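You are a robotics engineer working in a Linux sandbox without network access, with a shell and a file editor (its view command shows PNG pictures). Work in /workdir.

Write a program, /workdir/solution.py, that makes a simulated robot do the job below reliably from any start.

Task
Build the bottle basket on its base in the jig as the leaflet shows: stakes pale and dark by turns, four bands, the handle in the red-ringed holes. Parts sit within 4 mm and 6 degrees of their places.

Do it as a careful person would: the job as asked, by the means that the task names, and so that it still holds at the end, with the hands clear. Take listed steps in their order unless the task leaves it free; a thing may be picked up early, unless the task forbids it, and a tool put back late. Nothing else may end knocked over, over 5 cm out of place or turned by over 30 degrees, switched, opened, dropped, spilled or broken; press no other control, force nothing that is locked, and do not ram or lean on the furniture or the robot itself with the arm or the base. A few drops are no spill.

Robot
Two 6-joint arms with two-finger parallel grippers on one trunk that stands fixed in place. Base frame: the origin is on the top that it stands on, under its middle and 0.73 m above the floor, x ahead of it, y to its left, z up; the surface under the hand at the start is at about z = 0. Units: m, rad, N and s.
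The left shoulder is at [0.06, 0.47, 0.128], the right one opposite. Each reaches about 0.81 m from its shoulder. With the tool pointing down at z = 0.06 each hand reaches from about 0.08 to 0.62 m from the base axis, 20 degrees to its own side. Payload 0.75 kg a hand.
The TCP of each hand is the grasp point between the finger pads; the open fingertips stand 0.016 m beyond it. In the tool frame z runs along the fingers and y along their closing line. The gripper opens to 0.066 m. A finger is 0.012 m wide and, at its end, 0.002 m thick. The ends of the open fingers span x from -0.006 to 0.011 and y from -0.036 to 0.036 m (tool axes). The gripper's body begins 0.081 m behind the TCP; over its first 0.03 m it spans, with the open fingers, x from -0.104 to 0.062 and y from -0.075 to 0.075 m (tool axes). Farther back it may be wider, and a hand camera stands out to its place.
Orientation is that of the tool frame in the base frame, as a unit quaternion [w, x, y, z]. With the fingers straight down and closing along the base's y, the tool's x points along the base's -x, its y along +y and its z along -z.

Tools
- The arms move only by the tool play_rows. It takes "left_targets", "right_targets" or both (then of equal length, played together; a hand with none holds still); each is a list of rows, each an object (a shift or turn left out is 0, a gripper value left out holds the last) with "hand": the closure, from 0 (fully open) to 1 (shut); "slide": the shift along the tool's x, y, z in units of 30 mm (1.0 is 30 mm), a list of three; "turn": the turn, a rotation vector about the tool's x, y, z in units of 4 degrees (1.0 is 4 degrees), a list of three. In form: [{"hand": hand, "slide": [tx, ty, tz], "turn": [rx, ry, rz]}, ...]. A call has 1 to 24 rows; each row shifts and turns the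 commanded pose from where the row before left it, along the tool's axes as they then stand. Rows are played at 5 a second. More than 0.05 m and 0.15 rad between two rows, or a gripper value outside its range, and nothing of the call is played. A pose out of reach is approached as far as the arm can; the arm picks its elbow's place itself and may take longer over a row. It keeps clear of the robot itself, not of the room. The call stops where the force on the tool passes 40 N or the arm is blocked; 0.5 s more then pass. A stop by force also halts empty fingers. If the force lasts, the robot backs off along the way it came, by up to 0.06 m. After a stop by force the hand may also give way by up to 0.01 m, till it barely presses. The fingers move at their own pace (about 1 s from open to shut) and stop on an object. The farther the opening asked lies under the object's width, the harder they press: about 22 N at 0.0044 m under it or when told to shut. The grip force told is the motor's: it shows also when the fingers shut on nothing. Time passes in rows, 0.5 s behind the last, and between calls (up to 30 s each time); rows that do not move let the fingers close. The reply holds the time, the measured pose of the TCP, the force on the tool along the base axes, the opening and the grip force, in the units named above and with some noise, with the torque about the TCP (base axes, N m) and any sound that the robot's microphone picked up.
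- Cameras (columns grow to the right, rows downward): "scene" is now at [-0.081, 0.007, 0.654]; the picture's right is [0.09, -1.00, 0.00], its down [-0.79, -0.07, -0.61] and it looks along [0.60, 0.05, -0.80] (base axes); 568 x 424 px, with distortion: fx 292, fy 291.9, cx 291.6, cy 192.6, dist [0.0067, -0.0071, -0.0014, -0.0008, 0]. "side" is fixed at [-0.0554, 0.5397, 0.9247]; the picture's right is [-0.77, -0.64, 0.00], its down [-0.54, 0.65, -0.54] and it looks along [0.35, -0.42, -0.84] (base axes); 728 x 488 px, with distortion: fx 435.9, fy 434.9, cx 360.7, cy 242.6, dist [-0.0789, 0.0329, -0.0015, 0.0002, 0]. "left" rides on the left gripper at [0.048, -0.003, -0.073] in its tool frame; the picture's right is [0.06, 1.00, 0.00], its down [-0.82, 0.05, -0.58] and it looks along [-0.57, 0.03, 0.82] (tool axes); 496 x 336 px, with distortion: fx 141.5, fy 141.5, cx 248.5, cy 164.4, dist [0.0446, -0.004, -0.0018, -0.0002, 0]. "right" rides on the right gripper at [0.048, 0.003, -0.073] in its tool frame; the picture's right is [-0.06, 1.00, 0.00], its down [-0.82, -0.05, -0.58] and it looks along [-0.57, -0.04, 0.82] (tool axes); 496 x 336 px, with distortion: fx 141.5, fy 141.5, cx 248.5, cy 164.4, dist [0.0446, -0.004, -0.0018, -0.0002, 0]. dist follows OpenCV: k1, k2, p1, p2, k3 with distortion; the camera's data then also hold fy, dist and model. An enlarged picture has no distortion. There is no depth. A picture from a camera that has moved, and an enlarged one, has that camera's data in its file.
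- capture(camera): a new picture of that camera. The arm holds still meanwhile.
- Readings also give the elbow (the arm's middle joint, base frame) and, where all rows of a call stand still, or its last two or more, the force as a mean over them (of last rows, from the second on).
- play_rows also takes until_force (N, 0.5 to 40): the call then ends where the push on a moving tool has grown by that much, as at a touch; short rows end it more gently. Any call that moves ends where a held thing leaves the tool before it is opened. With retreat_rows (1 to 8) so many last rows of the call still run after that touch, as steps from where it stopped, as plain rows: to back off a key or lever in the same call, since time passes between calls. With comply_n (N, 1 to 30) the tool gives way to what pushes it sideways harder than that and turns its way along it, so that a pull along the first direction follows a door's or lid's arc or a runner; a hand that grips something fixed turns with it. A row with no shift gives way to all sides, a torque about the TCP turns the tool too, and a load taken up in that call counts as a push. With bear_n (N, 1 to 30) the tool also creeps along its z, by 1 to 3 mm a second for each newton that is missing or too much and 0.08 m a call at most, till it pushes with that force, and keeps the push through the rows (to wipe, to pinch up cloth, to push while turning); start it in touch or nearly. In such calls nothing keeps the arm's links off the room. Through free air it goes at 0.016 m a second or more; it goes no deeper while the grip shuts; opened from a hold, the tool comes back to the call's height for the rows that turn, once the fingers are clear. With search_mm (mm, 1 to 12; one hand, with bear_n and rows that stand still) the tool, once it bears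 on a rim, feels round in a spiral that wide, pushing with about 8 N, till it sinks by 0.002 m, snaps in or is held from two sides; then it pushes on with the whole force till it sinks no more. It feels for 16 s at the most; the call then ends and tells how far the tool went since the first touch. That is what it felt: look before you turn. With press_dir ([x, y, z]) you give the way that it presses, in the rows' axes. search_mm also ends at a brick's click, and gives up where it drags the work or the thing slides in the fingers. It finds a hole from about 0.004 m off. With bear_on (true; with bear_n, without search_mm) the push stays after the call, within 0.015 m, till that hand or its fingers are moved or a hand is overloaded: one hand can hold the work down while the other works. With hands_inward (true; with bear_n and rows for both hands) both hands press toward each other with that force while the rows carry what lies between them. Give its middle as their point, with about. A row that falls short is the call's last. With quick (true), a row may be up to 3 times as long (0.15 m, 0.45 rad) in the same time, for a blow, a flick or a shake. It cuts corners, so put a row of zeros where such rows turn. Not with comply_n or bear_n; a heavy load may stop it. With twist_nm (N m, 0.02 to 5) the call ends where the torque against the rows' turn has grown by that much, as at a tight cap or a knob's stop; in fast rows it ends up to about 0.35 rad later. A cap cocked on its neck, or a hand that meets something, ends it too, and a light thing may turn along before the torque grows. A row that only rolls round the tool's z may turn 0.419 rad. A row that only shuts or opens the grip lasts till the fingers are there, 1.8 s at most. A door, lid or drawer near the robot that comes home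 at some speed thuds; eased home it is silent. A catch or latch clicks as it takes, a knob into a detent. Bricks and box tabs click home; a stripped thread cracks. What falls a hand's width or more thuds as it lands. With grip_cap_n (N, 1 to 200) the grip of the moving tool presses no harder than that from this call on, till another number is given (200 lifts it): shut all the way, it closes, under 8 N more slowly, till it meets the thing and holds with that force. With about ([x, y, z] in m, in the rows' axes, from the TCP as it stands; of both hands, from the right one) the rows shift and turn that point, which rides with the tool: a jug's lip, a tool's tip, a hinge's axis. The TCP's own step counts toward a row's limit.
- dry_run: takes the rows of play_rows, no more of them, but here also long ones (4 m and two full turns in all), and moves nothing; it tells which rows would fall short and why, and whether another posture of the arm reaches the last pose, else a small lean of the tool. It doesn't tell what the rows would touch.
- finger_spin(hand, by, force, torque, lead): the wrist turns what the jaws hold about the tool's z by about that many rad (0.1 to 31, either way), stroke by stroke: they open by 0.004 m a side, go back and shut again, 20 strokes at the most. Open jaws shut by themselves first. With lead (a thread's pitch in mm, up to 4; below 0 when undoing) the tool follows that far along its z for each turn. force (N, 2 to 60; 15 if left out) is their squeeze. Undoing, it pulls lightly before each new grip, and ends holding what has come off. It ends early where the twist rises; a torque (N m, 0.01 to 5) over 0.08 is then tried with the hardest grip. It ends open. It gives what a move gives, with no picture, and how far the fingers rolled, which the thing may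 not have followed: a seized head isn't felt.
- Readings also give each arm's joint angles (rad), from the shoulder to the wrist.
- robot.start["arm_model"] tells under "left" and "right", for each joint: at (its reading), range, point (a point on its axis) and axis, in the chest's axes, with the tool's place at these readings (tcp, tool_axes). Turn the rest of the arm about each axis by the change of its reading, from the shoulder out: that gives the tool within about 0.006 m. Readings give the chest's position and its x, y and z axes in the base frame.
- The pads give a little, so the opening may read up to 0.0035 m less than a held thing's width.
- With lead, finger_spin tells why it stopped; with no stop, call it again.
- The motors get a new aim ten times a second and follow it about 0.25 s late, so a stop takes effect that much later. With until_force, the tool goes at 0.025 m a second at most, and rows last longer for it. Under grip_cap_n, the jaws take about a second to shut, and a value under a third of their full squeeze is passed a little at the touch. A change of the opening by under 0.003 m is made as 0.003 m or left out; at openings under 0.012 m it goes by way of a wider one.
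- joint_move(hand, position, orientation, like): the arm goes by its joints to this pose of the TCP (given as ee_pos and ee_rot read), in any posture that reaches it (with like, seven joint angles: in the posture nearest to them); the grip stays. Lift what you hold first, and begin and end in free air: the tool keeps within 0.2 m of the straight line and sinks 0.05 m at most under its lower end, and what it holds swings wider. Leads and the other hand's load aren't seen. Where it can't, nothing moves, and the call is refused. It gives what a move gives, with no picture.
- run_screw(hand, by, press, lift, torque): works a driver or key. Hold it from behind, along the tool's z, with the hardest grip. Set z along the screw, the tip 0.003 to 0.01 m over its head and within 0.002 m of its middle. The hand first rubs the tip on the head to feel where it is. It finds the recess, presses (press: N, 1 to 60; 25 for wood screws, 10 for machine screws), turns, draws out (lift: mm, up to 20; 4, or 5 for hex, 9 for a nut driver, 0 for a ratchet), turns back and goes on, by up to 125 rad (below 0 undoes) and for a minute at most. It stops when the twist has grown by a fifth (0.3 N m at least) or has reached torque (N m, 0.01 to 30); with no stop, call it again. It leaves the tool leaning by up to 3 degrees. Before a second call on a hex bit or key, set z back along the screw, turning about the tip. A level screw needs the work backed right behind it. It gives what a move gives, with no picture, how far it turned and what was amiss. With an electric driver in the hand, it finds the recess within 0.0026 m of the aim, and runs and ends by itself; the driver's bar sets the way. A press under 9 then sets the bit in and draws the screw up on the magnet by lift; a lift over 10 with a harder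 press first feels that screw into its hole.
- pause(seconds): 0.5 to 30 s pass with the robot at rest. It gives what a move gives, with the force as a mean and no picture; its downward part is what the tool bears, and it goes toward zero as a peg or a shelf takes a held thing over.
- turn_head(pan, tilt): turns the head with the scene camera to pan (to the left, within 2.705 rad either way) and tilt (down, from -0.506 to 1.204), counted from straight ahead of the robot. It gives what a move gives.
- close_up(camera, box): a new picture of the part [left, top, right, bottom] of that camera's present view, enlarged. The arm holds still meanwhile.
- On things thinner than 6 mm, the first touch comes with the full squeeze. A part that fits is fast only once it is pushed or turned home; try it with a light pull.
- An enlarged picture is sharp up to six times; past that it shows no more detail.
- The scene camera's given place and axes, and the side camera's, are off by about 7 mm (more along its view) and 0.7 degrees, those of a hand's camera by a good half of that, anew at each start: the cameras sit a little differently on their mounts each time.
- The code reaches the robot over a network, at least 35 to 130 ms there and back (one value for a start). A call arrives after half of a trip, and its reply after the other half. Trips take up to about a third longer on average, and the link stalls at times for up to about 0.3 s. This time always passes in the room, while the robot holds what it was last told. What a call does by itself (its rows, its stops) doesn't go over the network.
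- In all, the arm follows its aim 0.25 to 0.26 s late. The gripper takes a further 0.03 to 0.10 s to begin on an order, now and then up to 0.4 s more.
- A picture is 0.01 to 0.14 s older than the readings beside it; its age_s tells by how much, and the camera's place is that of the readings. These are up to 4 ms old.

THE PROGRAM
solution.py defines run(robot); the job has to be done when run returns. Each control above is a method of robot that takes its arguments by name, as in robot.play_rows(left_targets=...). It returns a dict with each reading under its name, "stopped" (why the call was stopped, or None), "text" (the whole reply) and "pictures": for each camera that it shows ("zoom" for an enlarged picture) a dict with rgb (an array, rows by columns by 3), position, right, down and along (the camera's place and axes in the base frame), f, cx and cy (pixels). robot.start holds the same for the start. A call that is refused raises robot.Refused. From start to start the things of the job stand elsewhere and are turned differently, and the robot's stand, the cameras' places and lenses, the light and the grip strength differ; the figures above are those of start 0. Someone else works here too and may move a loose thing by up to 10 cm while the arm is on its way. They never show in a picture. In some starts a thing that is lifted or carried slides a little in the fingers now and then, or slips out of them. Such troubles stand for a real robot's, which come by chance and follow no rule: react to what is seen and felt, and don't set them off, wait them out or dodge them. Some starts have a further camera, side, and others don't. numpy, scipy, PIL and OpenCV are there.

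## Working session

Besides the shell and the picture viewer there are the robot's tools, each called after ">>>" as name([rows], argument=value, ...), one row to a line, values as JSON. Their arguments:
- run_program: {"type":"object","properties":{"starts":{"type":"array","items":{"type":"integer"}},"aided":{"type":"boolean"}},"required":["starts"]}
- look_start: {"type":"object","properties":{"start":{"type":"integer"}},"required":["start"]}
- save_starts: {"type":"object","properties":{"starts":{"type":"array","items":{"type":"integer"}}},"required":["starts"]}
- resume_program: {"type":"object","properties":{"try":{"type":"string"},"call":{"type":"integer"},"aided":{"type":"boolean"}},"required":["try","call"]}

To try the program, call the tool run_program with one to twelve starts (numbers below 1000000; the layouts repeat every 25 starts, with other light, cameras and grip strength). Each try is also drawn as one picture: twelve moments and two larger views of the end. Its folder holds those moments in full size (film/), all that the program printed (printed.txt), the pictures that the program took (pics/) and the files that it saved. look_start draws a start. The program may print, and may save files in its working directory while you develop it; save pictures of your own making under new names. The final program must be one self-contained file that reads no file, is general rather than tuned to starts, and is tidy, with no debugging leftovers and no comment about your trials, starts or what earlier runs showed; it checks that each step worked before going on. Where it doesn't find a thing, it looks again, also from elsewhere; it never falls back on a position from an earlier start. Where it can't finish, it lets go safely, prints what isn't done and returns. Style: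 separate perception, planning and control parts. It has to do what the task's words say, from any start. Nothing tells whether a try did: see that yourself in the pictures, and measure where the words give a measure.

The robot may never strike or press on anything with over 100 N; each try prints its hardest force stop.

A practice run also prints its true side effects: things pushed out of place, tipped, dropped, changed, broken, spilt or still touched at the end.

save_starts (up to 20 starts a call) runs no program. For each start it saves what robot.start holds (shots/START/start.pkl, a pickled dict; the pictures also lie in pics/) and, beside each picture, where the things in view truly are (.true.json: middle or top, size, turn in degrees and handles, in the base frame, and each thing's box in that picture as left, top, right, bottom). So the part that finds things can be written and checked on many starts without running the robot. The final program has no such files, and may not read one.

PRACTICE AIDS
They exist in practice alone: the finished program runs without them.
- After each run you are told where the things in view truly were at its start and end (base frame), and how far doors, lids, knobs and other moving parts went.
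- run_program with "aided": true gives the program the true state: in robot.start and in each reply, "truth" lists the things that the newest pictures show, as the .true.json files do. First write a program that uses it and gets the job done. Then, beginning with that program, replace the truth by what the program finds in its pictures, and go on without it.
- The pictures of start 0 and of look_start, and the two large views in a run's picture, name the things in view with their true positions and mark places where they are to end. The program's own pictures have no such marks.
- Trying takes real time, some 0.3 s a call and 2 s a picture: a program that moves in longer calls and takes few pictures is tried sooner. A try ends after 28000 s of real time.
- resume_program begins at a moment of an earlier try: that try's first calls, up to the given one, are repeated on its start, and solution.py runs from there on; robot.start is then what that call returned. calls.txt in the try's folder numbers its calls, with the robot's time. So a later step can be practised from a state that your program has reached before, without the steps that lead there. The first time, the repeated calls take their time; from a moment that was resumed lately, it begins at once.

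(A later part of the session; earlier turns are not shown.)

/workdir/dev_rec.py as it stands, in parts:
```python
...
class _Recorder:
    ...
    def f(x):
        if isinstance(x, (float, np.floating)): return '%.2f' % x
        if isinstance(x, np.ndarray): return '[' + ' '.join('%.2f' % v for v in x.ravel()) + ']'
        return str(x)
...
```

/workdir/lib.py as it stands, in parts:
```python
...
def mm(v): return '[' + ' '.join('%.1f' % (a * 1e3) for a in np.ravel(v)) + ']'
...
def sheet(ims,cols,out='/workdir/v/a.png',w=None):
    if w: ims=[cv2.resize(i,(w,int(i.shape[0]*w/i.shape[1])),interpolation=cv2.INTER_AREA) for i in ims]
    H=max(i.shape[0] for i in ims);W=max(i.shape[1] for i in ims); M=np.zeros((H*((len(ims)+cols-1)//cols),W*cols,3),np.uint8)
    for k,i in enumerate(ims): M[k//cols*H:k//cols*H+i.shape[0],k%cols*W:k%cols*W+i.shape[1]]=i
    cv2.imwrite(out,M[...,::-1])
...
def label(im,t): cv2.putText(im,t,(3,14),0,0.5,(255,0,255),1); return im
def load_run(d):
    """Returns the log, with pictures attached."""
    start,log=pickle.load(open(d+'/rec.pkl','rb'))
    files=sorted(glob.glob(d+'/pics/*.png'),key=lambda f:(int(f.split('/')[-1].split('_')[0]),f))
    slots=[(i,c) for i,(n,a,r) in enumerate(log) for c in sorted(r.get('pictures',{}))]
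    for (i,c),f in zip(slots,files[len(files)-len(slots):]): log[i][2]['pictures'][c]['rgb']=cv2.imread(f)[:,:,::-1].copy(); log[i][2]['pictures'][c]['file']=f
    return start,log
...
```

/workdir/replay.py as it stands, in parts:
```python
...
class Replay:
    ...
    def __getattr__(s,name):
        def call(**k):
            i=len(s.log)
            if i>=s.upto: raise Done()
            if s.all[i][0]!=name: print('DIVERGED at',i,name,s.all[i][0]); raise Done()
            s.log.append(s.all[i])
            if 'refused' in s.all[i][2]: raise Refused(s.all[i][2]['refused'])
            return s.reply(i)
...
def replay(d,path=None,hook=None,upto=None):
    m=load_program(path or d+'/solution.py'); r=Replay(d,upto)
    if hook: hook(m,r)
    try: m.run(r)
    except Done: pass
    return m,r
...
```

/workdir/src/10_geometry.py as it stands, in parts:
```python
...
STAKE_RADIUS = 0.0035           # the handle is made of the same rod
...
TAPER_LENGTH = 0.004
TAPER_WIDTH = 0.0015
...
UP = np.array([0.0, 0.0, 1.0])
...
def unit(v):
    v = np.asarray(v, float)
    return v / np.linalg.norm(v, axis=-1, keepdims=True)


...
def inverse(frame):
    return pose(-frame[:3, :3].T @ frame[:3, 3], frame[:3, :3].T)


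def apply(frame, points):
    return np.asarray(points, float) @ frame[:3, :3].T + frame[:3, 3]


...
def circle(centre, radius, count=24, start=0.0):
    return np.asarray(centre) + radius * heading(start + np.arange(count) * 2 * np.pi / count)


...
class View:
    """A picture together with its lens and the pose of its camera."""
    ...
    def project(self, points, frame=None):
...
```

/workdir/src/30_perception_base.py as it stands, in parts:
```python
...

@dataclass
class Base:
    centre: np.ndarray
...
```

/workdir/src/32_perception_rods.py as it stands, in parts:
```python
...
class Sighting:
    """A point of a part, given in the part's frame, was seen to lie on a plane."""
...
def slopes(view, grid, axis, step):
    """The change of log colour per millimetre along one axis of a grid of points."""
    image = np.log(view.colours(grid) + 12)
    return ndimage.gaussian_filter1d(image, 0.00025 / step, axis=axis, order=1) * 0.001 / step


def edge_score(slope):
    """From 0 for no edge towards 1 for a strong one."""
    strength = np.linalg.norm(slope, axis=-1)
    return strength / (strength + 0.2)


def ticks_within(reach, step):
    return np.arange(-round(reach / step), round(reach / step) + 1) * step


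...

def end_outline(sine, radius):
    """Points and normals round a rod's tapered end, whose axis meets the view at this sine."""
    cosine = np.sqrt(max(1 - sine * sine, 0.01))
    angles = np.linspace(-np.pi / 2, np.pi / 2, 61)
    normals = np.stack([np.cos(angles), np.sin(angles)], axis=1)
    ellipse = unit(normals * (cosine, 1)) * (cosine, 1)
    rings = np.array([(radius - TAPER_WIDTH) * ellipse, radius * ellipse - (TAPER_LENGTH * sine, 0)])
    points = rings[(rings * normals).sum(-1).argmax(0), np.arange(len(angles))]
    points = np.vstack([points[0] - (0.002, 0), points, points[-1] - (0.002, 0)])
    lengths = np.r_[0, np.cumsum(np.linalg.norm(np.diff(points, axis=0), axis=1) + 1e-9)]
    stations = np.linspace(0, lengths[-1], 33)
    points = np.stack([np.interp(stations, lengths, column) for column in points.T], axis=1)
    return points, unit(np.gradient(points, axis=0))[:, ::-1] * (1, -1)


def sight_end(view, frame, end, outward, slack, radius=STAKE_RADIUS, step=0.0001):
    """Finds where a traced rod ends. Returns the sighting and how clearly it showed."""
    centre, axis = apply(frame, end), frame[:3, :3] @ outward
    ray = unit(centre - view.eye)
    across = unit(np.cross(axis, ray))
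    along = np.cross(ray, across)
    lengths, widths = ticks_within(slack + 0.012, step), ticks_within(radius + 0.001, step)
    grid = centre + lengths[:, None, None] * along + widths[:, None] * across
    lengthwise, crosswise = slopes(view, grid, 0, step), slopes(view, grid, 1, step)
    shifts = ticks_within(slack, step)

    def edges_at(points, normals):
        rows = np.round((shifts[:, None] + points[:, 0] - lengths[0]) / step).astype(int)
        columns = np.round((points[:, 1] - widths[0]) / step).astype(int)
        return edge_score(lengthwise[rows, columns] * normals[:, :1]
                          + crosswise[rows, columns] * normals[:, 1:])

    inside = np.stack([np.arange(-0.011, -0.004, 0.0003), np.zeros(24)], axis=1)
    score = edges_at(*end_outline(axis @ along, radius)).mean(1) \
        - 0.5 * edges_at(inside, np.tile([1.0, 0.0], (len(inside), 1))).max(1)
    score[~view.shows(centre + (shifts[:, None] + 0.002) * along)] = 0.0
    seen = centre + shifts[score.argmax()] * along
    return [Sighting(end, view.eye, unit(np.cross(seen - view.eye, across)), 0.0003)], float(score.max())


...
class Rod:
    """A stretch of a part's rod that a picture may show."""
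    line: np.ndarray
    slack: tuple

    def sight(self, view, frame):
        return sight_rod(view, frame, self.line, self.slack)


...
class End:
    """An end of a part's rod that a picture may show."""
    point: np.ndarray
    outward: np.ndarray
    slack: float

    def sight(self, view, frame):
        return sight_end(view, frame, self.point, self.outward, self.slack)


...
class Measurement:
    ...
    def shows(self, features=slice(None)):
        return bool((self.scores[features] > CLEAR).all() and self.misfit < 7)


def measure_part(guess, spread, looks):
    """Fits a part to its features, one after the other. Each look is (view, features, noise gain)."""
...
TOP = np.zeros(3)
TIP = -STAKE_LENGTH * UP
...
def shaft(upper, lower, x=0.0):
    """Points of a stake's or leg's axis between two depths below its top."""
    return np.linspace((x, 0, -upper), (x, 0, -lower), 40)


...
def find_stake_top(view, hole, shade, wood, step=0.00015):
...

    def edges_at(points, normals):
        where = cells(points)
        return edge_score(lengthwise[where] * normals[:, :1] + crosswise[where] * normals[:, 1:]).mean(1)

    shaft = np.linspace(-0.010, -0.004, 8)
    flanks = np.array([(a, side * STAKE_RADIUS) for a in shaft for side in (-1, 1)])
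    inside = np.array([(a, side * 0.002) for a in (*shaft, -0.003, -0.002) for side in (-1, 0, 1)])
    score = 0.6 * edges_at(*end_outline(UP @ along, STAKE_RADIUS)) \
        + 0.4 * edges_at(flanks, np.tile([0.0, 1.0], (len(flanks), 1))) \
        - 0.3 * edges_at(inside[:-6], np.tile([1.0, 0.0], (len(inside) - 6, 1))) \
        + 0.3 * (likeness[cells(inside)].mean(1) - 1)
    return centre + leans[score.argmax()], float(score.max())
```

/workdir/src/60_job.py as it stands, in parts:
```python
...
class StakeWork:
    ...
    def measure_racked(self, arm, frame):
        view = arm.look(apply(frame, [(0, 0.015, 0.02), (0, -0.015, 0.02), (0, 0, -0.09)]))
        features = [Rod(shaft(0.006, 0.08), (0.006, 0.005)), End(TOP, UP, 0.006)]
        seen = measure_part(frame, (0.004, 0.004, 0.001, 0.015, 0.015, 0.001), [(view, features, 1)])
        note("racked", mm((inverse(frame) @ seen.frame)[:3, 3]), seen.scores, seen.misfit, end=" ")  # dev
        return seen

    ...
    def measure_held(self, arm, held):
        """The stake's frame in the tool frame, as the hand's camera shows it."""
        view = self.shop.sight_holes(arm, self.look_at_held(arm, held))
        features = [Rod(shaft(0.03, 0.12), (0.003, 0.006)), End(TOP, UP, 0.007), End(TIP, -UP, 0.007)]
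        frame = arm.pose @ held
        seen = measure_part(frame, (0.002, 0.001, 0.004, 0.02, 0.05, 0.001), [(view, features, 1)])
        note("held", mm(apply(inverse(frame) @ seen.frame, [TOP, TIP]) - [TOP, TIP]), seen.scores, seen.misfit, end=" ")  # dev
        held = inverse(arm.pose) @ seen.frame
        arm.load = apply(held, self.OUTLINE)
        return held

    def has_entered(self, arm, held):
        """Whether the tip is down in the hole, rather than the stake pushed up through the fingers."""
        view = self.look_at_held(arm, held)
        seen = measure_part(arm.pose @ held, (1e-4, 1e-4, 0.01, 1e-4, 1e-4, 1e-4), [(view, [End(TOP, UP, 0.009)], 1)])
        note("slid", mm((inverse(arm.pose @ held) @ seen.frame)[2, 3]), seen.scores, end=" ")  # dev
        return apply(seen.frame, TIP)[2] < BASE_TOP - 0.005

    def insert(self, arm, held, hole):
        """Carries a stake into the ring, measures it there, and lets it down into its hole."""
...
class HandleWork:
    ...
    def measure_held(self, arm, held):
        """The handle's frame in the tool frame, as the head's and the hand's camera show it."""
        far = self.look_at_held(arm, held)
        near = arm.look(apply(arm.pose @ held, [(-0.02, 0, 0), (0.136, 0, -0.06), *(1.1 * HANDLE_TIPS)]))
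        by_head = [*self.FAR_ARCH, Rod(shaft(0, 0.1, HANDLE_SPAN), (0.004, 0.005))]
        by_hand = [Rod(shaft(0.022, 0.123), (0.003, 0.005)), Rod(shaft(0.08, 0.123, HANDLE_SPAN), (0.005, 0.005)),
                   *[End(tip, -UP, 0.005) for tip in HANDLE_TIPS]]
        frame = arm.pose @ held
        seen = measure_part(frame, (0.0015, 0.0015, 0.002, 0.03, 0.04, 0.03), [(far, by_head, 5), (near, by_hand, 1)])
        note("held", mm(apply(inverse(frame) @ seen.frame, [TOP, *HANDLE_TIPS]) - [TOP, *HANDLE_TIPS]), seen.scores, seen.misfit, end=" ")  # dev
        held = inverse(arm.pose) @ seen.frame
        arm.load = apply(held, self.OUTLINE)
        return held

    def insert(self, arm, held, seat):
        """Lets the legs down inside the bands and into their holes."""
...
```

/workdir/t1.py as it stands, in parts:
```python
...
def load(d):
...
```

```bash
cd /workdir && cat runs/018_start1/notes.txt | cut -c1-330; echo ------; cat runs/018_start5/notes.txt | cut -c1-330; echo -----; tail -12 runs/018_start4/notes.txt | cut -c1-400
```

```text
Base(centre=array([ 0.343, -0.039,  0.026]), angle=1.5707963267948966) (array([-0.1 , -0.66,  0.  ]), array([0.76, 0.59, 0.  ]))
dark [61.0 -181.0 -26.0] 1.00
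pale [69.0 201.0 -26.0] 0.73
handle [41.0 -347.0 -26.0] 1.29
(14 0.0) (16 0.0) (16 0.0) (16 0.7) (16 0.6) (16 1.1) (14 0.8) (14 1.0) (16 0.1) (13 0.2) (13 0.5) 
 left [10.3 8.1 -6.7 -40.9 -48.2 12.1 2.3 -1.8 2.0 2.0 2.8 2.6 2.1 2.0 -22.3 1.6 0.8 3.2 -0.5 -2.6]
(16 0.0) (16 0.0) (16 0.0) (16 0.6) (16 0.6) (16 0.4) (16 0.4) (16 0.1) (16 0.2) (13 0.4) (13 0.8) 
 right [-1.7 -0.1 -0.6 12.4 -33.0 29.6 -2.0 -0.5 -0.3 3.0 -3.9 9.4 -4.2 -2.0 -20.0 -0.1 0.1 -1.3 -0.6 -0.5]
rack dark [4.0 -7.0 0.0] 0.93

58 dark 14 racked [0.6 2.8 0.0] [0.67 0.69] 0.72 op 5.80 (8 0.6) held [-0.1 -0.5 -0.2 0.1 -0.2 -0.2] [0.70 0.63 0.50] 0.60 lu 70 73 77 [2.1 0.6 0.2] slid [0.1] [0.63] MISS
    (8 0.2) held [0.0 -0.1 -0.0 0.5 -0.1 -0.0] [0.68 0.63 0.56] 0.13 lu 82 84 87 [-1.3 -0.1 -7.7] slid [0.0] [0.59] 
90 dark 12 racked [1.7 1.8 0.1] [0.70 0.64] 0.63 op 5.40 (8 0.3) held [-0.7 -1.0 -5.3 5.6 0.4 -5.2] [0.61 0.34 0.56] 2.12 lu 106 110 117 [4.1 3.1 -5.0] slid [-5.7] [0.36] 
120 dark 2 racked [1.5 2.5 0.1] [0.70 0.60] 0.74 op 5.40 (6 0.3) held [0.1 -0.3 0.9 0.3 0.5 0.9] [0.67 0.63 0.54] 0.50 lu 136 137 141 [2.8 4.7 1.1] slid [0.8] [0.65] MISS
    (7 0.2) held [-0.3 -0.4 0.7 -3.9 0.2 0.7] [0.70 0.56 0.58] 0.75 lu 146 150 154 [2.0 3.8 1.5] slid [0.6] [0.52] MISS
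    (6 0.4) held [-0.3 0.1 -0.1 -4.6 0.2 0.0] [0.67 0.62 0.56] 0.71 lu 159 163 167 [-1.8 0.3 -9.1] slid [0.0] [0.55] 
170 dark 10 racked [2.5 2.2 0.1] [0.72 0.61] 0.84 op 5.80 (6 0.4) held [0.1 -0.3 0.7 0.5 0.6 0.7] [0.66 0.67 0.55] 0.53 lu 187 191 195 [-3.1 -1.5 -9.6] slid [0.0] [0.57] 
198 dark 4 racked [1.8 2.6 0.1] [0.72 0.65] 0.85 op 5.40 (5 0.4) held [0.2 -0.2 0.4 3.5 1.0 0.4] [0.62 0.60 0.56] 0.77 lu 210 219 223 [3.5 4.8 1.0] slid [0.1] [0.56] MISS
    (6 0.5) held [-0.3 -0.3 0.3 -3.3 0.5 0.4] [0.70 0.68 0.58] 0.69 lu 228 233 237 [1.4 3.2 0.7] slid [0.8] [0.57] MISS
    (6 0.2) held [-0.1 -0.1 0.5 -1.9 -0.1 0.5] [0.67 0.56 0.59] 0.32 lu 242 245 249 [-2.5 -1.7 -11.1] slid [0.0] [0.51] 
252 dark 6 racked [1.7 2.5 0.1] [0.70 0.58] 0.81 op 5.40 (5 0.6) held [0.1 -0.5 0.6 2.2 0.6 0.6] [0.64 0.56 0.58] 0.76 lu 266 269 272 [-2.5 -1.7 -9.4] slid [-0.5] [0.58] 
tops

278 dark 12 TROUBLE no dark stake is left in the rack

278 dark 12 TROUBLE no dark stake is left in the rack

278 dark 12 TROUBLE no dark stake is left in the rack
------
Base(centre=array([0.363, 0.066, 0.026]), angle=1.5707963267948966) (array([-0.08, -0.55,  0.  ]), array([0.77, 0.7 , 0.  ]))
dark [62.0 -185.0 -26.0] 0.99
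pale [69.0 202.0 -26.0] 0.79
handle [41.0 -348.0 -26.0] 1.29
(16 0.0) (16 0.0) (16 0.0) (16 0.4) (16 0.5) (16 0.9) (15 0.3) (15 0.2) (16 0.3) (14 0.2) (12 0.5) 
 left [17.7 4.1 -1.6 -71.4 6.9 32.3 2.9 -1.3 -2.2 0.4 2.1 0.8 -0.6 -0.9 9.9 3.8 0.1 3.9 -1.6 -4.4]
(16 0.0) (16 0.0) (16 0.0) (16 0.5) (16 0.2) (16 0.7) (16 0.3) (16 0.1) (16 0.5) (13 0.6) (13 0.3) 
 right [-12.7 0.7 0.3 50.8 25.7 -27.0 -3.3 -2.3 -2.4 2.4 -8.5 -2.8 -1.2 -0.6 11.6 3.3 0.4 -1.8 -2.7 -3.6]
rack dark [6.0 -1.0 0.0] 0.89

58 dark 14 racked [-1.3 0.9 -0.1] [0.66 0.55] 0.45 op 5.90 (9 0.2) held [-0.0 -0.4 0.4 -0.7 0.8 0.4] [0.73 0.62 0.66] 0.64 lu 70 76 81 [2.1 -0.9 0.5] slid [-1.5] [0.63] MISS
    (8 0.5) held [-0.1 0.0 -1.1 -0.4 0.0 -1.1] [0.72 0.66 0.67] 0.29 lu 86 91 96 [3.6 2.0 -0.2] slid [0.7] [0.60] MISS
    (7 0.4) held [0.0 -0.1 1.0 -0.7 0.0 1.0] [0.72 0.63 0.61] 0.32 lu 101 104 109 [2.7 1.8 0.5] slid [0.4] [0.67] MISS
    (7 0.2) held [-0.3 -0.1 -0.5 -2.8 0.0 -0.5] [0.74 0.64 0.68] 0.47 lu 114 121 125 [-0.8 0.2 -0.2] slid [0.0] [0.66] MISS
    (8 0.5) held [0.0 0.1 -0.1 0.3 -0.7 -0.1] [0.73 0.70 0.67] 0.35 lu 130 135 140 [0.7 -1.0 -7.5] slid [1.0] [0.67] 
143 dark 12 racked [-0.4 3.0 -0.0] [0.79 0.74] 0.75 op 5.90 (8 0.4) held [-0.1 -1.2 -0.9 1.8 -0.2 -0.8] [0.69 0.39 0.63] 1.32 lu 160 163 167 [0.9 0.2 -0.6] slid [-8.6] [0.43] 
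170 dark 2 racked [-1.1 2.9 -0.1] [0.77 0.69] 0.78 op 5.50 (6 0.6) held [0.1 -0.4 0.9 0.5 0.2 0.9] [0.70 0.70 0.59] 0.58 lu 188 191 195 [-1.3 -1.4 -7.0] slid [-0.2] [0.63] 
198 dark 10 racked [-0.6 2.9 -0.0] [0.78 0.70] 0.74 op 5.90 (6 0.4) held [-1.1 -1.2 -7.9 4.2 -0.2 -7.8] [0.72 0.36 0.62] 2.59 lu 215 220 224 [0.3 0.5 -7.7] slid [-6.2] [0.46] 
227 dark 4 racked [-1.1 3.3 -0.1] [0.76 0.68] 0.93 op 5.90 (5 0.5) held [0.2 -0.3 0.8 1.8 -0.5 0.8] [0.71 0.70 0.64] 0.49 lu 244 245 249 [-2.4 -1.4 -11.1] slid [-0.1] [0.65] 
252 dark 6 racked [-1.2 3.1 -0.1] [0.77 0.68] 0.84 op 5.90 (6 0.4) held [0.2 -0.2 0.4 1.8 0.1 0.4] [0.70 0.66 0.62] 0.34 lu 265 266 270 [0.7 1.4 1.2] slid [0.1] [0.72] MISS
    (5 0.2) held [-0.2 -0.2 -0.0 -2.3 0.4 -0.0] [0.73 0.68 0.58] 0.47 lu 275 276 279 [-2.1 -2.9 -8.4] slid [0.0] [0.68] UNSEEN 10 -0.26

tops

286 dark 12 TROUBLE no dark stake is left in the rack

286 dark 12 TROUBLE no dark stake is left in the rack

286 dark 12 TROUBLE no dark stake is left in the rack
-----
tops 3[-4.5 0.3] 11[-3.3 4.2]
nudge left [2.8 -2.0 1.5] 
tops 11[-3.3 4.2]
[('red', '[114.3 162.9]'), ('striped', '[274.3 -394.1]'), ('black', '[201.1 -140.9]'), ('striped', '[334.2 475.0]')] right lying [0.4 -0.8 0.7] 0.67 op 1.60 held [-0.4 -3.4 0.0] [0.32 -0.20 2.31] 0.76 TROUBLE a place is beyond the right arm's reach

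493 black 
tops 11[-3.3 4.2]
[('red', '[114.3 162.9]'), ('striped', '[274.3 -394.2]'), ('striped', '[333.9 474.8]')] [('red', '[116.5 164.2]'), ('striped', '[338.1 478.3]')] [('striped', '[271.1 -393.9]')] [('red', '[114.4 162.9]'), ('striped', '[274.2 -394.1]'), ('striped', '[334.1 474.9]')] TROUBLE no black band was found

512 black 
tops 11[-3.0 4.2]
[('red', '[114.4 162.9]'), ('striped', '[274.3 -394.2]'), ('striped', '[334.2 474.9]')] [('red', '[116.4 164.1]'), ('striped', '[338.0 478.2]')] [('striped', '[271.0 -393.9]')] [('striped', '[274.4 -394.1]'), ('red', '[114.5 162.9]'), ('striped', '[334.3 474.9]')] TROUBLE no black band was found
```

```bash
cd /workdir && for s in 16 3 6; do echo "--- $s"; awk '/handle standing/{p=1} p' runs/018_start$s/notes.txt | cut -c1-330; done
```

```text
--- 16
665 handle standing [5.5 -2.5 -0.4] [0.63 0.62 0.59 0.48] 2.10 op 5.70 held [-1.2 1.1 2.0 -1.9 2.0 2.0 -1.9 1.0 1.3] [0.00 0.00 0.60 0.63 0.68 0.53 0.64] 2.00 held [-0.3 -0.1 -2.3 0.7 0.0 -2.3 0.7 0.1 -1.4] [0.55 0.34 0.66 0.61 0.69 0.41 0.63] 4.48 
    ledge 691 [2.5 -56.4 86.7 2.3 59.6 85.3] 
    ledge 702 [-2.5 -56.5 62.6 -2.4 59.5 60.7] 
    ledge 718 [0.7 -58.2 39.1 1.2 57.8 38.0] 
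    ledge 723 [0.3 -59.2 15.3 0.7 56.8 13.8] 
    ledge 735 [1.4 -56.5 -10.2 1.8 59.5 -11.5] entered [1.6 -54.9 -7.6 2.1 61.1 -7.2] [0.57 0.62] 
check [-1.4 2.5 0.4 -1.5 6.1 0.3] [0.41 0.31 0.30] 3.60
--- 3
668 handle standing [5.6 -3.3 0.3] [0.64 0.59 0.59 0.38] 2.98 op 5.80 held [-0.1 0.7 0.4 2.6 1.0 0.4 2.6 -0.0 2.7] [0.54 0.66 0.59 0.67 0.68 0.61 0.71] 1.68 held [0.9 -1.2 0.3 -1.2 1.6 0.3 -1.5 9.4 -1.3] [0.50 0.61 0.58 0.61 0.71 0.33 0.59] 8.22 
    ledge 691 [-1.5 -58.3 88.6 -1.6 57.7 86.9] 
    ledge 700 [0.1 -60.3 61.8 -0.5 55.7 59.8] 
    ledge 711 [-1.1 -57.0 37.8 -1.9 59.0 36.5] 
    ledge 718 [-2.6 -58.4 16.3 -2.8 57.6 15.3] 
    ledge 725 [-1.5 -61.1 -8.3 -1.0 54.9 -9.9] entered [-1.2 -60.4 -6.7 -0.6 55.6 -7.1] [0.52 0.66] 
check [-1.0 -5.8 -0.2 -1.0 -7.3 -0.2] [0.59 0.69 0.54] 1.74
crown left

check [-1.2 -7.0 -0.2 -1.2 -8.8 -0.3] [0.56 0.69 0.54] 2.07
crown left

check [-1.3 -3.0 -0.2 -1.3 -3.5 -0.2] [0.60 0.67 0.53] 1.66
--- 6
645 handle standing [5.7 -4.5 0.7] [0.62 0.54 0.56 0.50] 5.10 op 5.90 held [-0.1 0.2 -2.0 2.5 2.7 -2.0 2.5 2.4 0.3] [0.55 0.64 0.61 0.63 0.63 0.56 0.58] 1.72 held [-0.2 0.6 0.7 -0.4 0.6 0.7 -0.4 0.5 0.5] [0.60 0.67 0.69 0.62 0.65 0.37 0.67] 1.60 
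    ledge 679 [-1.5 -58.1 87.1 -1.1 57.9 86.1] 
    ledge 686 [-0.0 -60.7 62.0 0.5 55.3 59.7] 
    ledge 690 [-0.2 -58.6 40.2 0.6 57.4 38.9] 
    ledge 698 [-2.0 -60.2 14.8 -1.5 55.8 12.9] 
    ledge 703 [1.6 -56.5 -0.7 1.5 59.5 -0.2] 
    ledge 708 [-0.3 -60.9 -7.7 -0.2 55.1 -9.2] entered [-0.3 -58.8 -6.3 -0.2 57.2 -6.9] [0.56 0.62] 
check [0.1 0.6 -0.1 0.1 0.2 -0.1] [0.53 0.67 0.54] 0.46
```

```bash
cd /workdir && cat mont.py; cat > pk.py <<'E'
# python3 pk.py run lo hi [cols] [w] : pictures taken in calls lo..hi (several ranges allowed: run:lo:hi ...)
import sys
from lib import *
ims=[]
for a in sys.argv[3:]:
    d,lo,hi=a.split(':'); start,log=load_run('runs/'+d)
    for i in range(int(lo),min(int(hi)+1,len(log))):
        if log[i][0] in('close_up','capture'):
            for c,p in log[i][2].get('pictures',{}).items(): ims.append(label(p['rgb'].copy(),'%s %d'%(d[-7:],i)))
print(len(ims)); sheet(ims,int(sys.argv[1]),w=int(sys.argv[2]))
E
python3 pk.py 4 480 018_start5:152:169 018_start5:208:226 018_start1:100:119 018_start1:130:143
```

```text
import sys,glob
from PIL import Image, ImageDraw
def mont(files,out='v/a.png',cols=3,w=None,label=True):
    ims=[Image.open(f).convert('RGB') for f in files]
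    if w: ims=[i.resize((w,int(i.height*w/i.width)),Image.LANCZOS) for i in ims]
    W=max(i.width for i in ims);H=max(i.height for i in ims)
    M=Image.new('RGB',(W*min(cols,len(ims)),H*((len(ims)+cols-1)//cols)))
    for k,(i,f) in enumerate(zip(ims,files)):
        if label: ImageDraw.Draw(i).text((3,3),f.split('/')[-1],fill=(255,0,255))
        M.paste(i,((k%cols)*W,(k//cols)*H))
    M.save(out)
if __name__=='__main__':
    d=sys.argv[1]; cols=int(sys.argv[2]); w=int(sys.argv[3]) or None
    mont([f for n in sys.argv[4:] for f in sorted(glob.glob(f'{d}/{n}.png'))],cols=cols,w=w)
8
```

View /workdir/v/a.png

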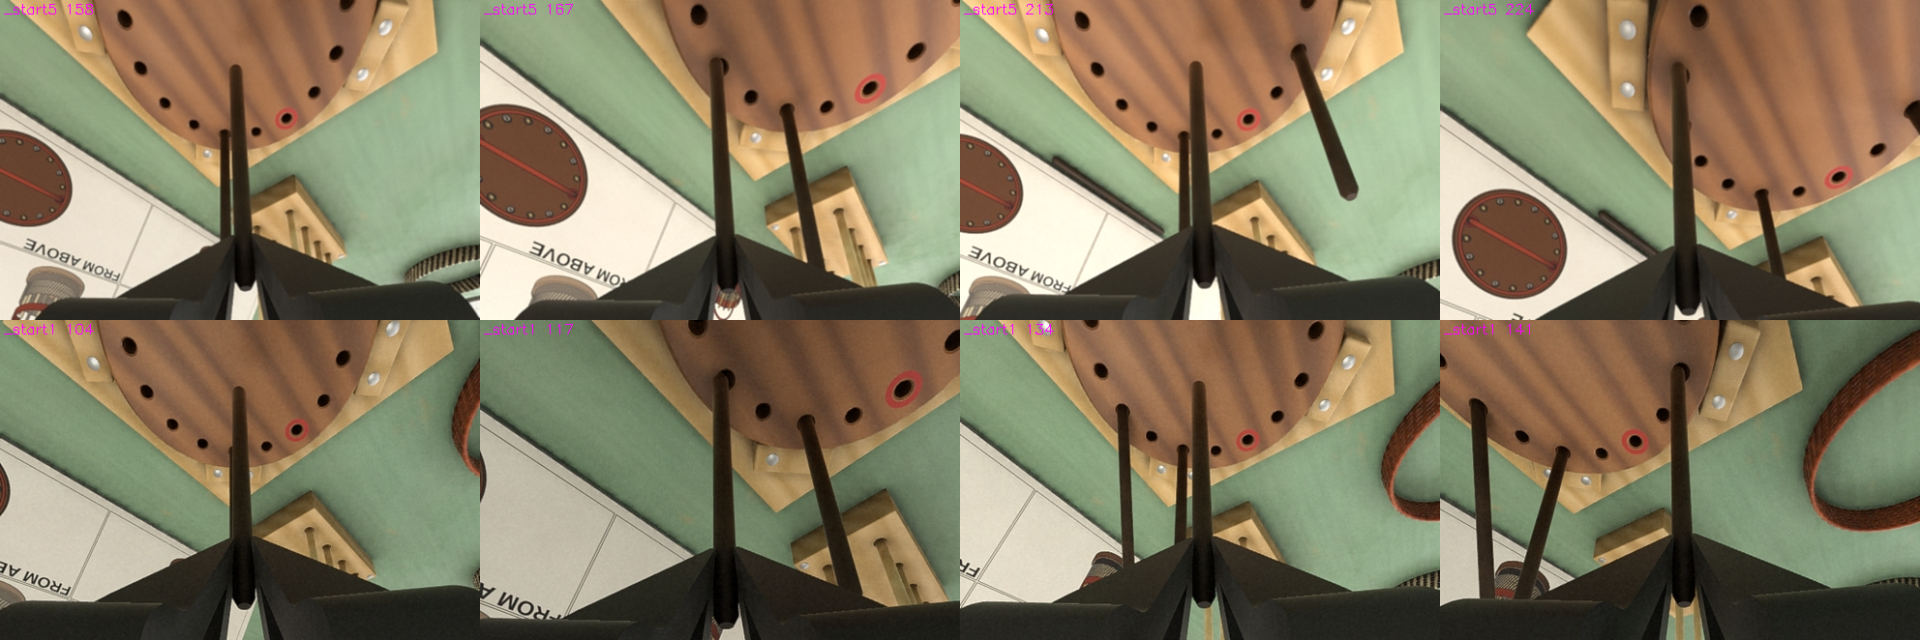

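```bash
cd /workdir && cat > ov.py <<'E'
# collects every measure_part call of a run by replay -> v/meas_<run>.pkl
import sys,pickle,numpy as np,io,contextlib
from replay import *
def collect(d):
    out=[]
    def hook(m,r):
        orig=m.measure_part
        def mp(guess,spread,looks):
            res=orig(guess,spread,looks); f=sys._getframe(1)
            out.append(dict(call=len(r.log)-1,fn=f.f_code.co_name,cls=type(f.f_locals.get('self')).__name__,guess=guess,frame=res.frame,scores=res.scores,
                 views=[(v.picture,v.frame) for v,_,_ in looks],tool=f.f_locals['arm'].pose if 'arm' in f.f_locals else None,side=f.f_locals['arm'].side if 'arm' in f.f_locals else None)); return res
        m.measure_part=mp
    with contextlib.redirect_stdout(io.StringIO()) as o: replay('runs/'+d,hook=hook)
    if 'DIVERGED' in o.getvalue(): print('diverged',d)
    pickle.dump(out,open('v/meas_%s.pkl'%d,'wb')); print(d,len(out))
if __name__=='__main__':
    for d in sys.argv[1:]: collect(d)
E
ls runs/018_start5; (python3 ov.py 018_start5 018_start1 018_start4 & python3 ov.py 018_start3 018_start6 018_start16; wait)
```

```text
calls.txt
film
film.png
notes.txt
pics
printed.txt
rec.pkl
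solution.py
states.pkl
018_start5 28
018_start1 28
018_start4 48
018_start3 63
018_start6 53
018_start16 61
```

```bash
cd /workdir && cat > t16.py <<'E'
from lib import *
ims=[]
def crop(view,frame,pt,r=34,k=6):
    u=view.project(apply(frame,pt)); M=np.array([[k,0,k*(r-u[0])],[0,k,k*(r-u[1])]],float)
    im=cv2.warpAffine(view.picture['rgb'],M,(2*r*k,2*r*k),flags=cv2.INTER_CUBIC); im=(255*(im/255.)**0.55).astype(np.uint8)
    return im,M
for d,calls in (('018_start5',(158,213,186,68)),('018_start1',(104,134,68,185))):
    for m in pickle.load(open('v/meas_%s.pkl'%d,'rb')):
        if m['fn']=='measure_held' and min(abs(m['call']-c) for c in calls)<=1:
            v=View(*m['views'][0]); im,M=crop(v,m['guess'],TOP)
            for f,c in ((m['guess'],(0,255,0)),(m['frame'],(255,0,0))):
                for u in v.project(apply(f,np.vstack([circle(TOP,0.002,12),circle(-0.004*UP,0.0035,12)]))): 
                    p=M@np.r_[u,1]; cv2.circle(im,(int(p[0]),int(p[1])),1,c,-1)
            ims.append(label(im,'%d %s'%(m['call'],np.round(m['scores'],2))))
sheet(ims,4)
E
python3 t16.py
```

```text
(no output)
```

View /workdir/v/a.png

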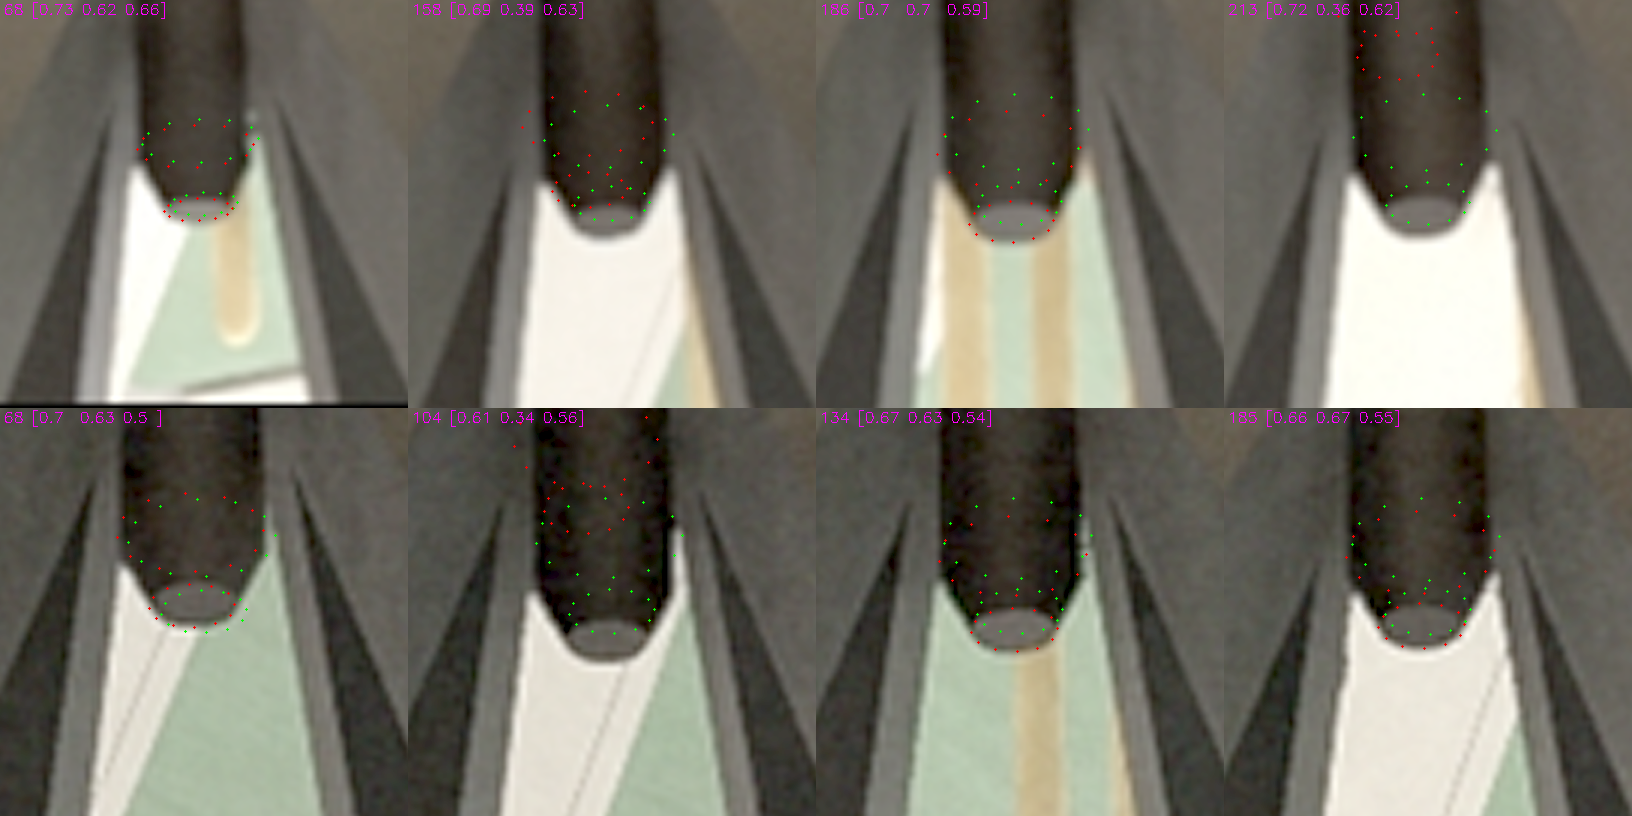

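```bash
cd /workdir && cat > ed.py <<'E'
def sub(f,a,b,n=1):
    f=f if '/' in f or f.endswith('.py') else __import__('glob').glob('/workdir/src/%s*'%f)[0]
    s=open(f).read(); assert s.count(a)>=1,(f,a); open(f,'w').write(s.replace(a,b) if n==0 else s.replace(a,b,n))
def between(f,a,b,new):
    f=f if '/' in f or f.endswith('.py') else __import__('glob').glob('/workdir/src/%s*'%f)[0]
    s=open(f).read(); i=s.index(a); j=s.index(b,i+1) if b else len(s); open(f,'w').write(s[:i]+new+s[j:])
E
python3 - <<'E'
import sys; sys.path.insert(0,'/workdir')
from ed import *
between('32','def sight_end(','@dataclass\nclass Rod','''def sight_end(view, frame, end, outward, slack, step=0.0001):
    """Finds a rod's end, which may be off by its slack along and across the rod.

    Returns its sightings and how clearly it showed.
    """
    centre, axis = apply(frame, end), frame[:3, :3] @ outward
    ray = unit(centre - view.eye)
    across = unit(np.cross(axis, ray))
    along = np.cross(ray, across)
    lengths, widths = ticks_within(slack[0] + 0.012, step), ticks_within(slack[1] + STAKE_RADIUS + 0.001, step)
    grid = centre + lengths[:, None, None] * along + widths[:, None] * across
    lengthwise, crosswise = slopes(view, grid, 0, step), slopes(view, grid, 1, step)
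    shifts = np.array(list(itertools.product(*[ticks_within(s, step) for s in slack])))

    def edges_at(points, normals):
        cells = np.round((shifts[:, None] + points - (lengths[0], widths[0])) / step).astype(int)
        where = cells[..., 0], cells[..., 1]
        return edge_score(lengthwise[where] * normals[:, :1] + crosswise[where] * normals[:, 1:])

    inside = np.stack([np.arange(-0.011, -0.004, 0.0003), np.zeros(24)], axis=1)
    score = edges_at(*end_outline(axis @ along)).mean(1) \\
        - 0.5 * edges_at(inside, np.tile([1.0, 0.0], (len(inside), 1))).max(1)
    places = centre + shifts @ np.array([along, across])
    score[~view.shows(places + 0.002 * along)] = 0.0
    seen = unit(places[score.argmax()] - view.eye)
    return [Sighting(end, view.eye, unit(np.cross(seen, way)), 0.0003) for way in (along, across)], float(score.max())


''')
sub('32','def end_outline(sine, radius):','def end_outline(sine):')
sub('32','''    rings = np.array([(radius - TAPER_WIDTH) * ellipse, radius * ellipse - (TAPER_LENGTH * sine, 0)])''','''    rings = np.array([(STAKE_RADIUS - TAPER_WIDTH) * ellipse, STAKE_RADIUS * ellipse - (TAPER_LENGTH * sine, 0)])''')
sub('32','end_outline(UP @ along, STAKE_RADIUS)','end_outline(UP @ along)')
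sub('32','''    slack: float
''','''    slack: tuple
''')
sub('60','End(TOP, UP, 0.006)]','End(TOP, UP, (0.006, 0.001))]')
sub('60','''features = [Rod(shaft(0.03, 0.12), (0.003, 0.006)), End(TOP, UP, 0.007), End(TIP, -UP, 0.007)]''','''features = [End(TOP, UP, (0.007, 0.002)), Rod(shaft(0.07, 0.115), (0.004, 0.006)),
                    End(TIP, -UP, (0.008, 0.0006))]''')
sub('60','End(TOP, UP, 0.009)','End(TOP, UP, (0.009, 0.001))')
sub('60','End(tip, -UP, 0.005)','End(tip, -UP, (0.005, 0.0006))')
E
cat > t17.py <<'E'
from lib import *
for f in sorted(glob.glob('v/meas_*.pkl')):
    print(f)
    for m in pickle.load(open(f,'rb')):
        if m['fn']=='measure_held' and m['cls']=='StakeWork':
            v=View(*m['views'][0]); g=m['guess']
            feats=[End(TOP, UP, (0.007, 0.002)), Rod(shaft(0.07, 0.115), (0.004, 0.006)),End(TIP, -UP, (0.008, 0.0006))]
            s=measure_part(g,(0.002, 0.001, 0.004, 0.02, 0.05, 0.001),[(v,feats,1)])
            d=apply(inverse(m['frame'])@s.frame,[TOP,TIP])-[TOP,TIP]
            if np.abs(d).max()>0.0005 or s.scores.min()<0.5: print('  ',m['call'],mm(apply(inverse(g)@s.frame,[TOP,TIP])-[TOP,TIP]),np.round(s.scores,2),round(s.misfit,1),'vs old',mm(d))
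E
python3 t17.py
```

```text
v/meas_018_start1.pkl
   104 [0.2 -0.3 1.1 2.6 0.4 1.1] [0.62 0.6  0.56] 0.8 vs old [1.3 0.8 6.4 -2.7 0.0 6.5]
v/meas_018_start16.pkl
   110 [0.2 0.6 -0.3 1.6 0.7 -0.3] [0.64 0.61 0.54] 0.9 vs old [0.3 0.3 1.6 -0.8 -0.1 1.6]
   268 [0.2 -1.1 0.8 -0.4 -1.5 0.8] [0.5  0.6  0.61] 1.2 vs old [-0.1 -0.2 -3.8 1.8 0.1 -3.7]
   280 [-0.3 -0.6 -2.0 -1.5 0.5 -2.0] [0.49 0.57 0.59] 1.2 vs old [0.0 -0.3 0.5 -0.3 0.1 0.5]
   307 [0.1 -1.2 0.8 -2.0 -0.8 0.8] [0.5  0.51 0.5 ] 2.1 vs old [-0.0 -0.3 -0.2 0.0 0.2 -0.2]
   457 [0.0 -1.3 1.1 -2.5 -1.8 1.1] [0.67 0.45 0.48] 2.2 vs old [0.0 -0.4 -0.1 0.3 0.2 -0.0]
   484 [0.1 -1.1 0.7 -2.2 -1.9 0.7] [0.61 0.65 0.52] 1.2 vs old [0.2 -0.7 0.5 -0.2 0.1 0.5]
v/meas_018_start3.pkl
   110 [0.2 0.7 -0.1 0.9 0.8 -0.1] [0.73 0.67 0.63] 0.8 vs old [0.5 1.0 1.7 -0.8 -0.1 1.7]
   323 [0.1 -1.0 0.2 0.8 -1.9 0.2] [0.6  0.42 0.57] 1.4 vs old [-0.0 -0.1 -0.0 -0.1 0.1 -0.0]
   349 [0.2 -0.1 4.3 -2.8 -1.0 4.4] [0.51 0.56 0.54] 2.5 vs old [-0.2 0.5 0.5 -0.4 -0.1 0.5]
   362 [0.2 -0.6 1.6 -1.1 0.3 1.6] [0.43 0.53 0.4 ] 1.1 vs old [0.0 -0.4 -0.0 -0.0 0.1 -0.0]
   377 [-0.7 -1.6 -0.7 -5.1 -0.1 -0.7] [0.44 0.51 0.38] 3.2 vs old [-0.2 -1.7 -1.5 0.9 0.7 -1.4]
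   389 [-0.4 -0.3 -3.5 -1.1 0.7 -3.5] [0.5  0.46 0.45] 1.8 vs old [0.0 -0.4 -0.4 0.3 0.3 -0.4]
   506 [-0.2 -0.9 0.6 -4.9 -1.6 0.6] [0.66 0.46 0.42] 1.4 vs old [0.0 -0.2 -0.1 0.0 0.2 -0.1]
   529 [0.1 -0.8 0.2 -0.1 -1.7 0.2] [0.56 0.65 0.48] 1.4 vs old [-0.0 -0.1 -0.0 0.0 0.1 -0.0]
v/meas_018_start4.pkl
   100 [-0.1 -1.1 0.3 0.7 -1.5 0.3] [0.68 0.67 0.64] 1.1 vs old [0.3 0.6 1.5 -0.7 0.0 1.5]
   152 [-0.1 -0.9 0.3 2.5 -0.4 0.3] [0.67 0.65 0.62] 2.1 vs old [0.4 1.2 1.4 -0.7 -0.1 1.4]
   254 [-0.0 -0.1 -0.9 0.7 -1.0 -0.9] [0.53 0.5  0.6 ] 0.5 vs old [0.0 -0.1 -0.5 0.4 0.1 -0.5]
v/meas_018_start5.pkl
   84 [-0.1 -0.1 0.1 -1.2 0.0 0.1] [0.69 0.71 0.66] 0.7 vs old [0.0 -0.1 1.3 -0.7 0.0 1.3]
   158 [0.0 -0.6 0.8 0.9 -0.3 0.8] [0.69 0.66 0.63] 1.7 vs old [0.1 0.6 1.6 -0.8 -0.1 1.6]
   213 [0.0 -0.4 0.4 0.3 -0.5 0.4] [0.72 0.69 0.64] 1.0 vs old [1.5 0.9 8.3 -3.5 -0.2 8.4]
v/meas_018_start6.pkl
   105 [-0.0 0.9 -0.1 0.5 0.1 -0.1] [0.6  0.6  0.49] 1.1 vs old [0.0 0.4 0.2 -0.1 -0.2 0.2]
   183 [-0.2 0.1 0.6 -2.9 -0.3 0.7] [0.6  0.62 0.49] 1.2 vs old [0.0 0.7 0.1 -0.1 -0.2 0.1]
```

```bash
cd /workdir && cat > t16.py <<'E'
from lib import *
ims=[]
def crop(view,frame,pt,r=30,k=4,g=1.0):
    u=view.project(apply(frame,pt)); M=np.array([[k,0,k*(r-u[0])],[0,k,k*(r-u[1])]],float)
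    im=cv2.warpAffine(view.picture['rgb'],M,(2*r*k,2*r*k),flags=cv2.INTER_CUBIC); im=(255*(im/255.)**g).astype(np.uint8)
    return im,M
feats=[End(TOP, UP, (0.007, 0.002)), Rod(shaft(0.07, 0.115), (0.004, 0.006)),End(TIP, -UP, (0.008, 0.0006))]
tops=[];tips=[]
for d,calls in (('018_start3',(349,362,377,389,506)),('018_start16',(268,280,307))):
    for m in pickle.load(open('v/meas_%s.pkl'%d,'rb')):
        if m['fn']=='measure_held' and m['call'] in calls:
            v=View(*m['views'][0]); s=measure_part(m['guess'],(0.002, 0.001, 0.004, 0.02, 0.05, 0.001),[(v,feats,1)])
            for pt,o,L,r,k in ((TOP,UP,tops,30,4),(TIP,-UP,tips,15,8)):
                im,M=crop(v,m['guess'],pt,r,k)
                for f,c in ((s.frame,(255,0,0)),):
                    for u in v.project(apply(f,np.vstack([circle(pt,0.002,12),circle(pt-0.004*o,0.0035,12)]))): 
                        p=M@np.r_[u,1]; cv2.circle(im,(int(p[0]),int(p[1])),1,c,-1)
                L.append(label(im,'%d %s'%(m['call'],np.round(s.scores,2))))
sheet(tops+tips,8)
E
python3 t16.py; grep -n "pale" -A1 runs/018_start3/notes.txt | cut -c1-260 | sed -n 5,26p
```

```text
21-
22:265 pale 9 racked [-3.8 -5.0 -0.2] [0.34 0.54] 1.59 op 5.50 (5 0.9) held [-0.0 -1.0 0.6 -2.4 -2.0 0.7] [0.49 0.65 0.42] 1.20 lu 277 280 284 [3.5 -4.2 0.2] slid [0.3] [0.65] MISS
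23-    (5 0.2) held [-0.3 -0.0 0.6 -4.4 0.3 0.6] [0.49 0.66 0.43] 0.70 lu 289 293 297 [1.9 -1.8 1.0] slid [0.1] [0.66] MISS
--
25:313 pale 11 racked [-2.3 -3.4 -0.1] [0.35 0.52] 1.05 op 5.80 (4 0.3) held [0.1 -0.9 0.2 0.9 -2.0 0.2] [0.44 0.59 0.52] 1.02 lu 325 328 331 [-2.1 0.8 -7.0] slid [-0.1] [0.58] 
26:334 pale 7 racked [-0.8 -1.7 -0.0] [0.45 0.58] 0.49 op 5.50 (4 0.1) held [0.4 -0.6 3.8 -2.4 -0.9 3.9] [0.55 0.47 0.47] 1.25 lu 351 355 359 [1.4 -3.8 3.2] slid [0.0] [0.29] MISS
27-    (4 0.2) held [0.1 -0.2 1.6 -1.1 0.2 1.6] [0.51 0.40 0.39] 0.51 lu 364 370 374 [5.2 -2.8 4.9] slid [-4.2] [0.51] MISS
--
30:404 pale 13 racked [-6.5 0.2 -0.3] [0.32 0.62] 1.67 op 5.50 (2 0.2) held [0.1 -0.9 0.6 -0.9 -1.1 0.6] [0.59 0.57 0.61] 0.96 lu 424 428 432 [-3.2 3.4 -11.3] slid [-0.5] [0.48] 
31:435 pale 5 racked [-0.4 -2.7 -0.0] [0.48 0.59] 1.56 op 5.50 (2 0.3) held [0.0 -0.6 0.2 -1.0 -1.4 0.2] [0.68 0.47 0.59] 0.71 lu 452 462 466 [-1.9 -0.7 -8.9] slid [0.1] [0.49] 
32:469 pale 15 racked [-4.1 0.7 -0.2] [0.46 0.65] 1.08 op 5.50 (1 0.2) held [0.2 -0.7 0.2 1.5 -2.1 0.2] [0.51 0.56 0.55] 0.95 lu 483 486 489 [-3.0 3.0 -10.8] slid [-0.3] [0.52] 
33:492 pale 3 racked [-0.0 0.8 0.0] [0.53 0.66] 0.48 op 5.50 (1 0.1) held [-0.2 -0.7 0.7 -4.9 -1.7 0.7] [0.44 0.64 0.37] 1.11 lu 508 512 515 [-1.0 1.4 -8.2] slid [0.4] [0.51] 
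34:518 pale 1 racked [0.2 2.4 0.0] [0.53 0.72] 0.61 op 5.50 (1 0.3) held [0.1 -0.7 0.2 -0.1 -1.8 0.2] [0.59 0.56 0.47] 0.85 lu 531 536 539 [-3.0 1.6 -9.8] slid [-0.1] [0.50] 
35-tops 11[-3.3 4.8] 13[-3.3 -2.4]
```

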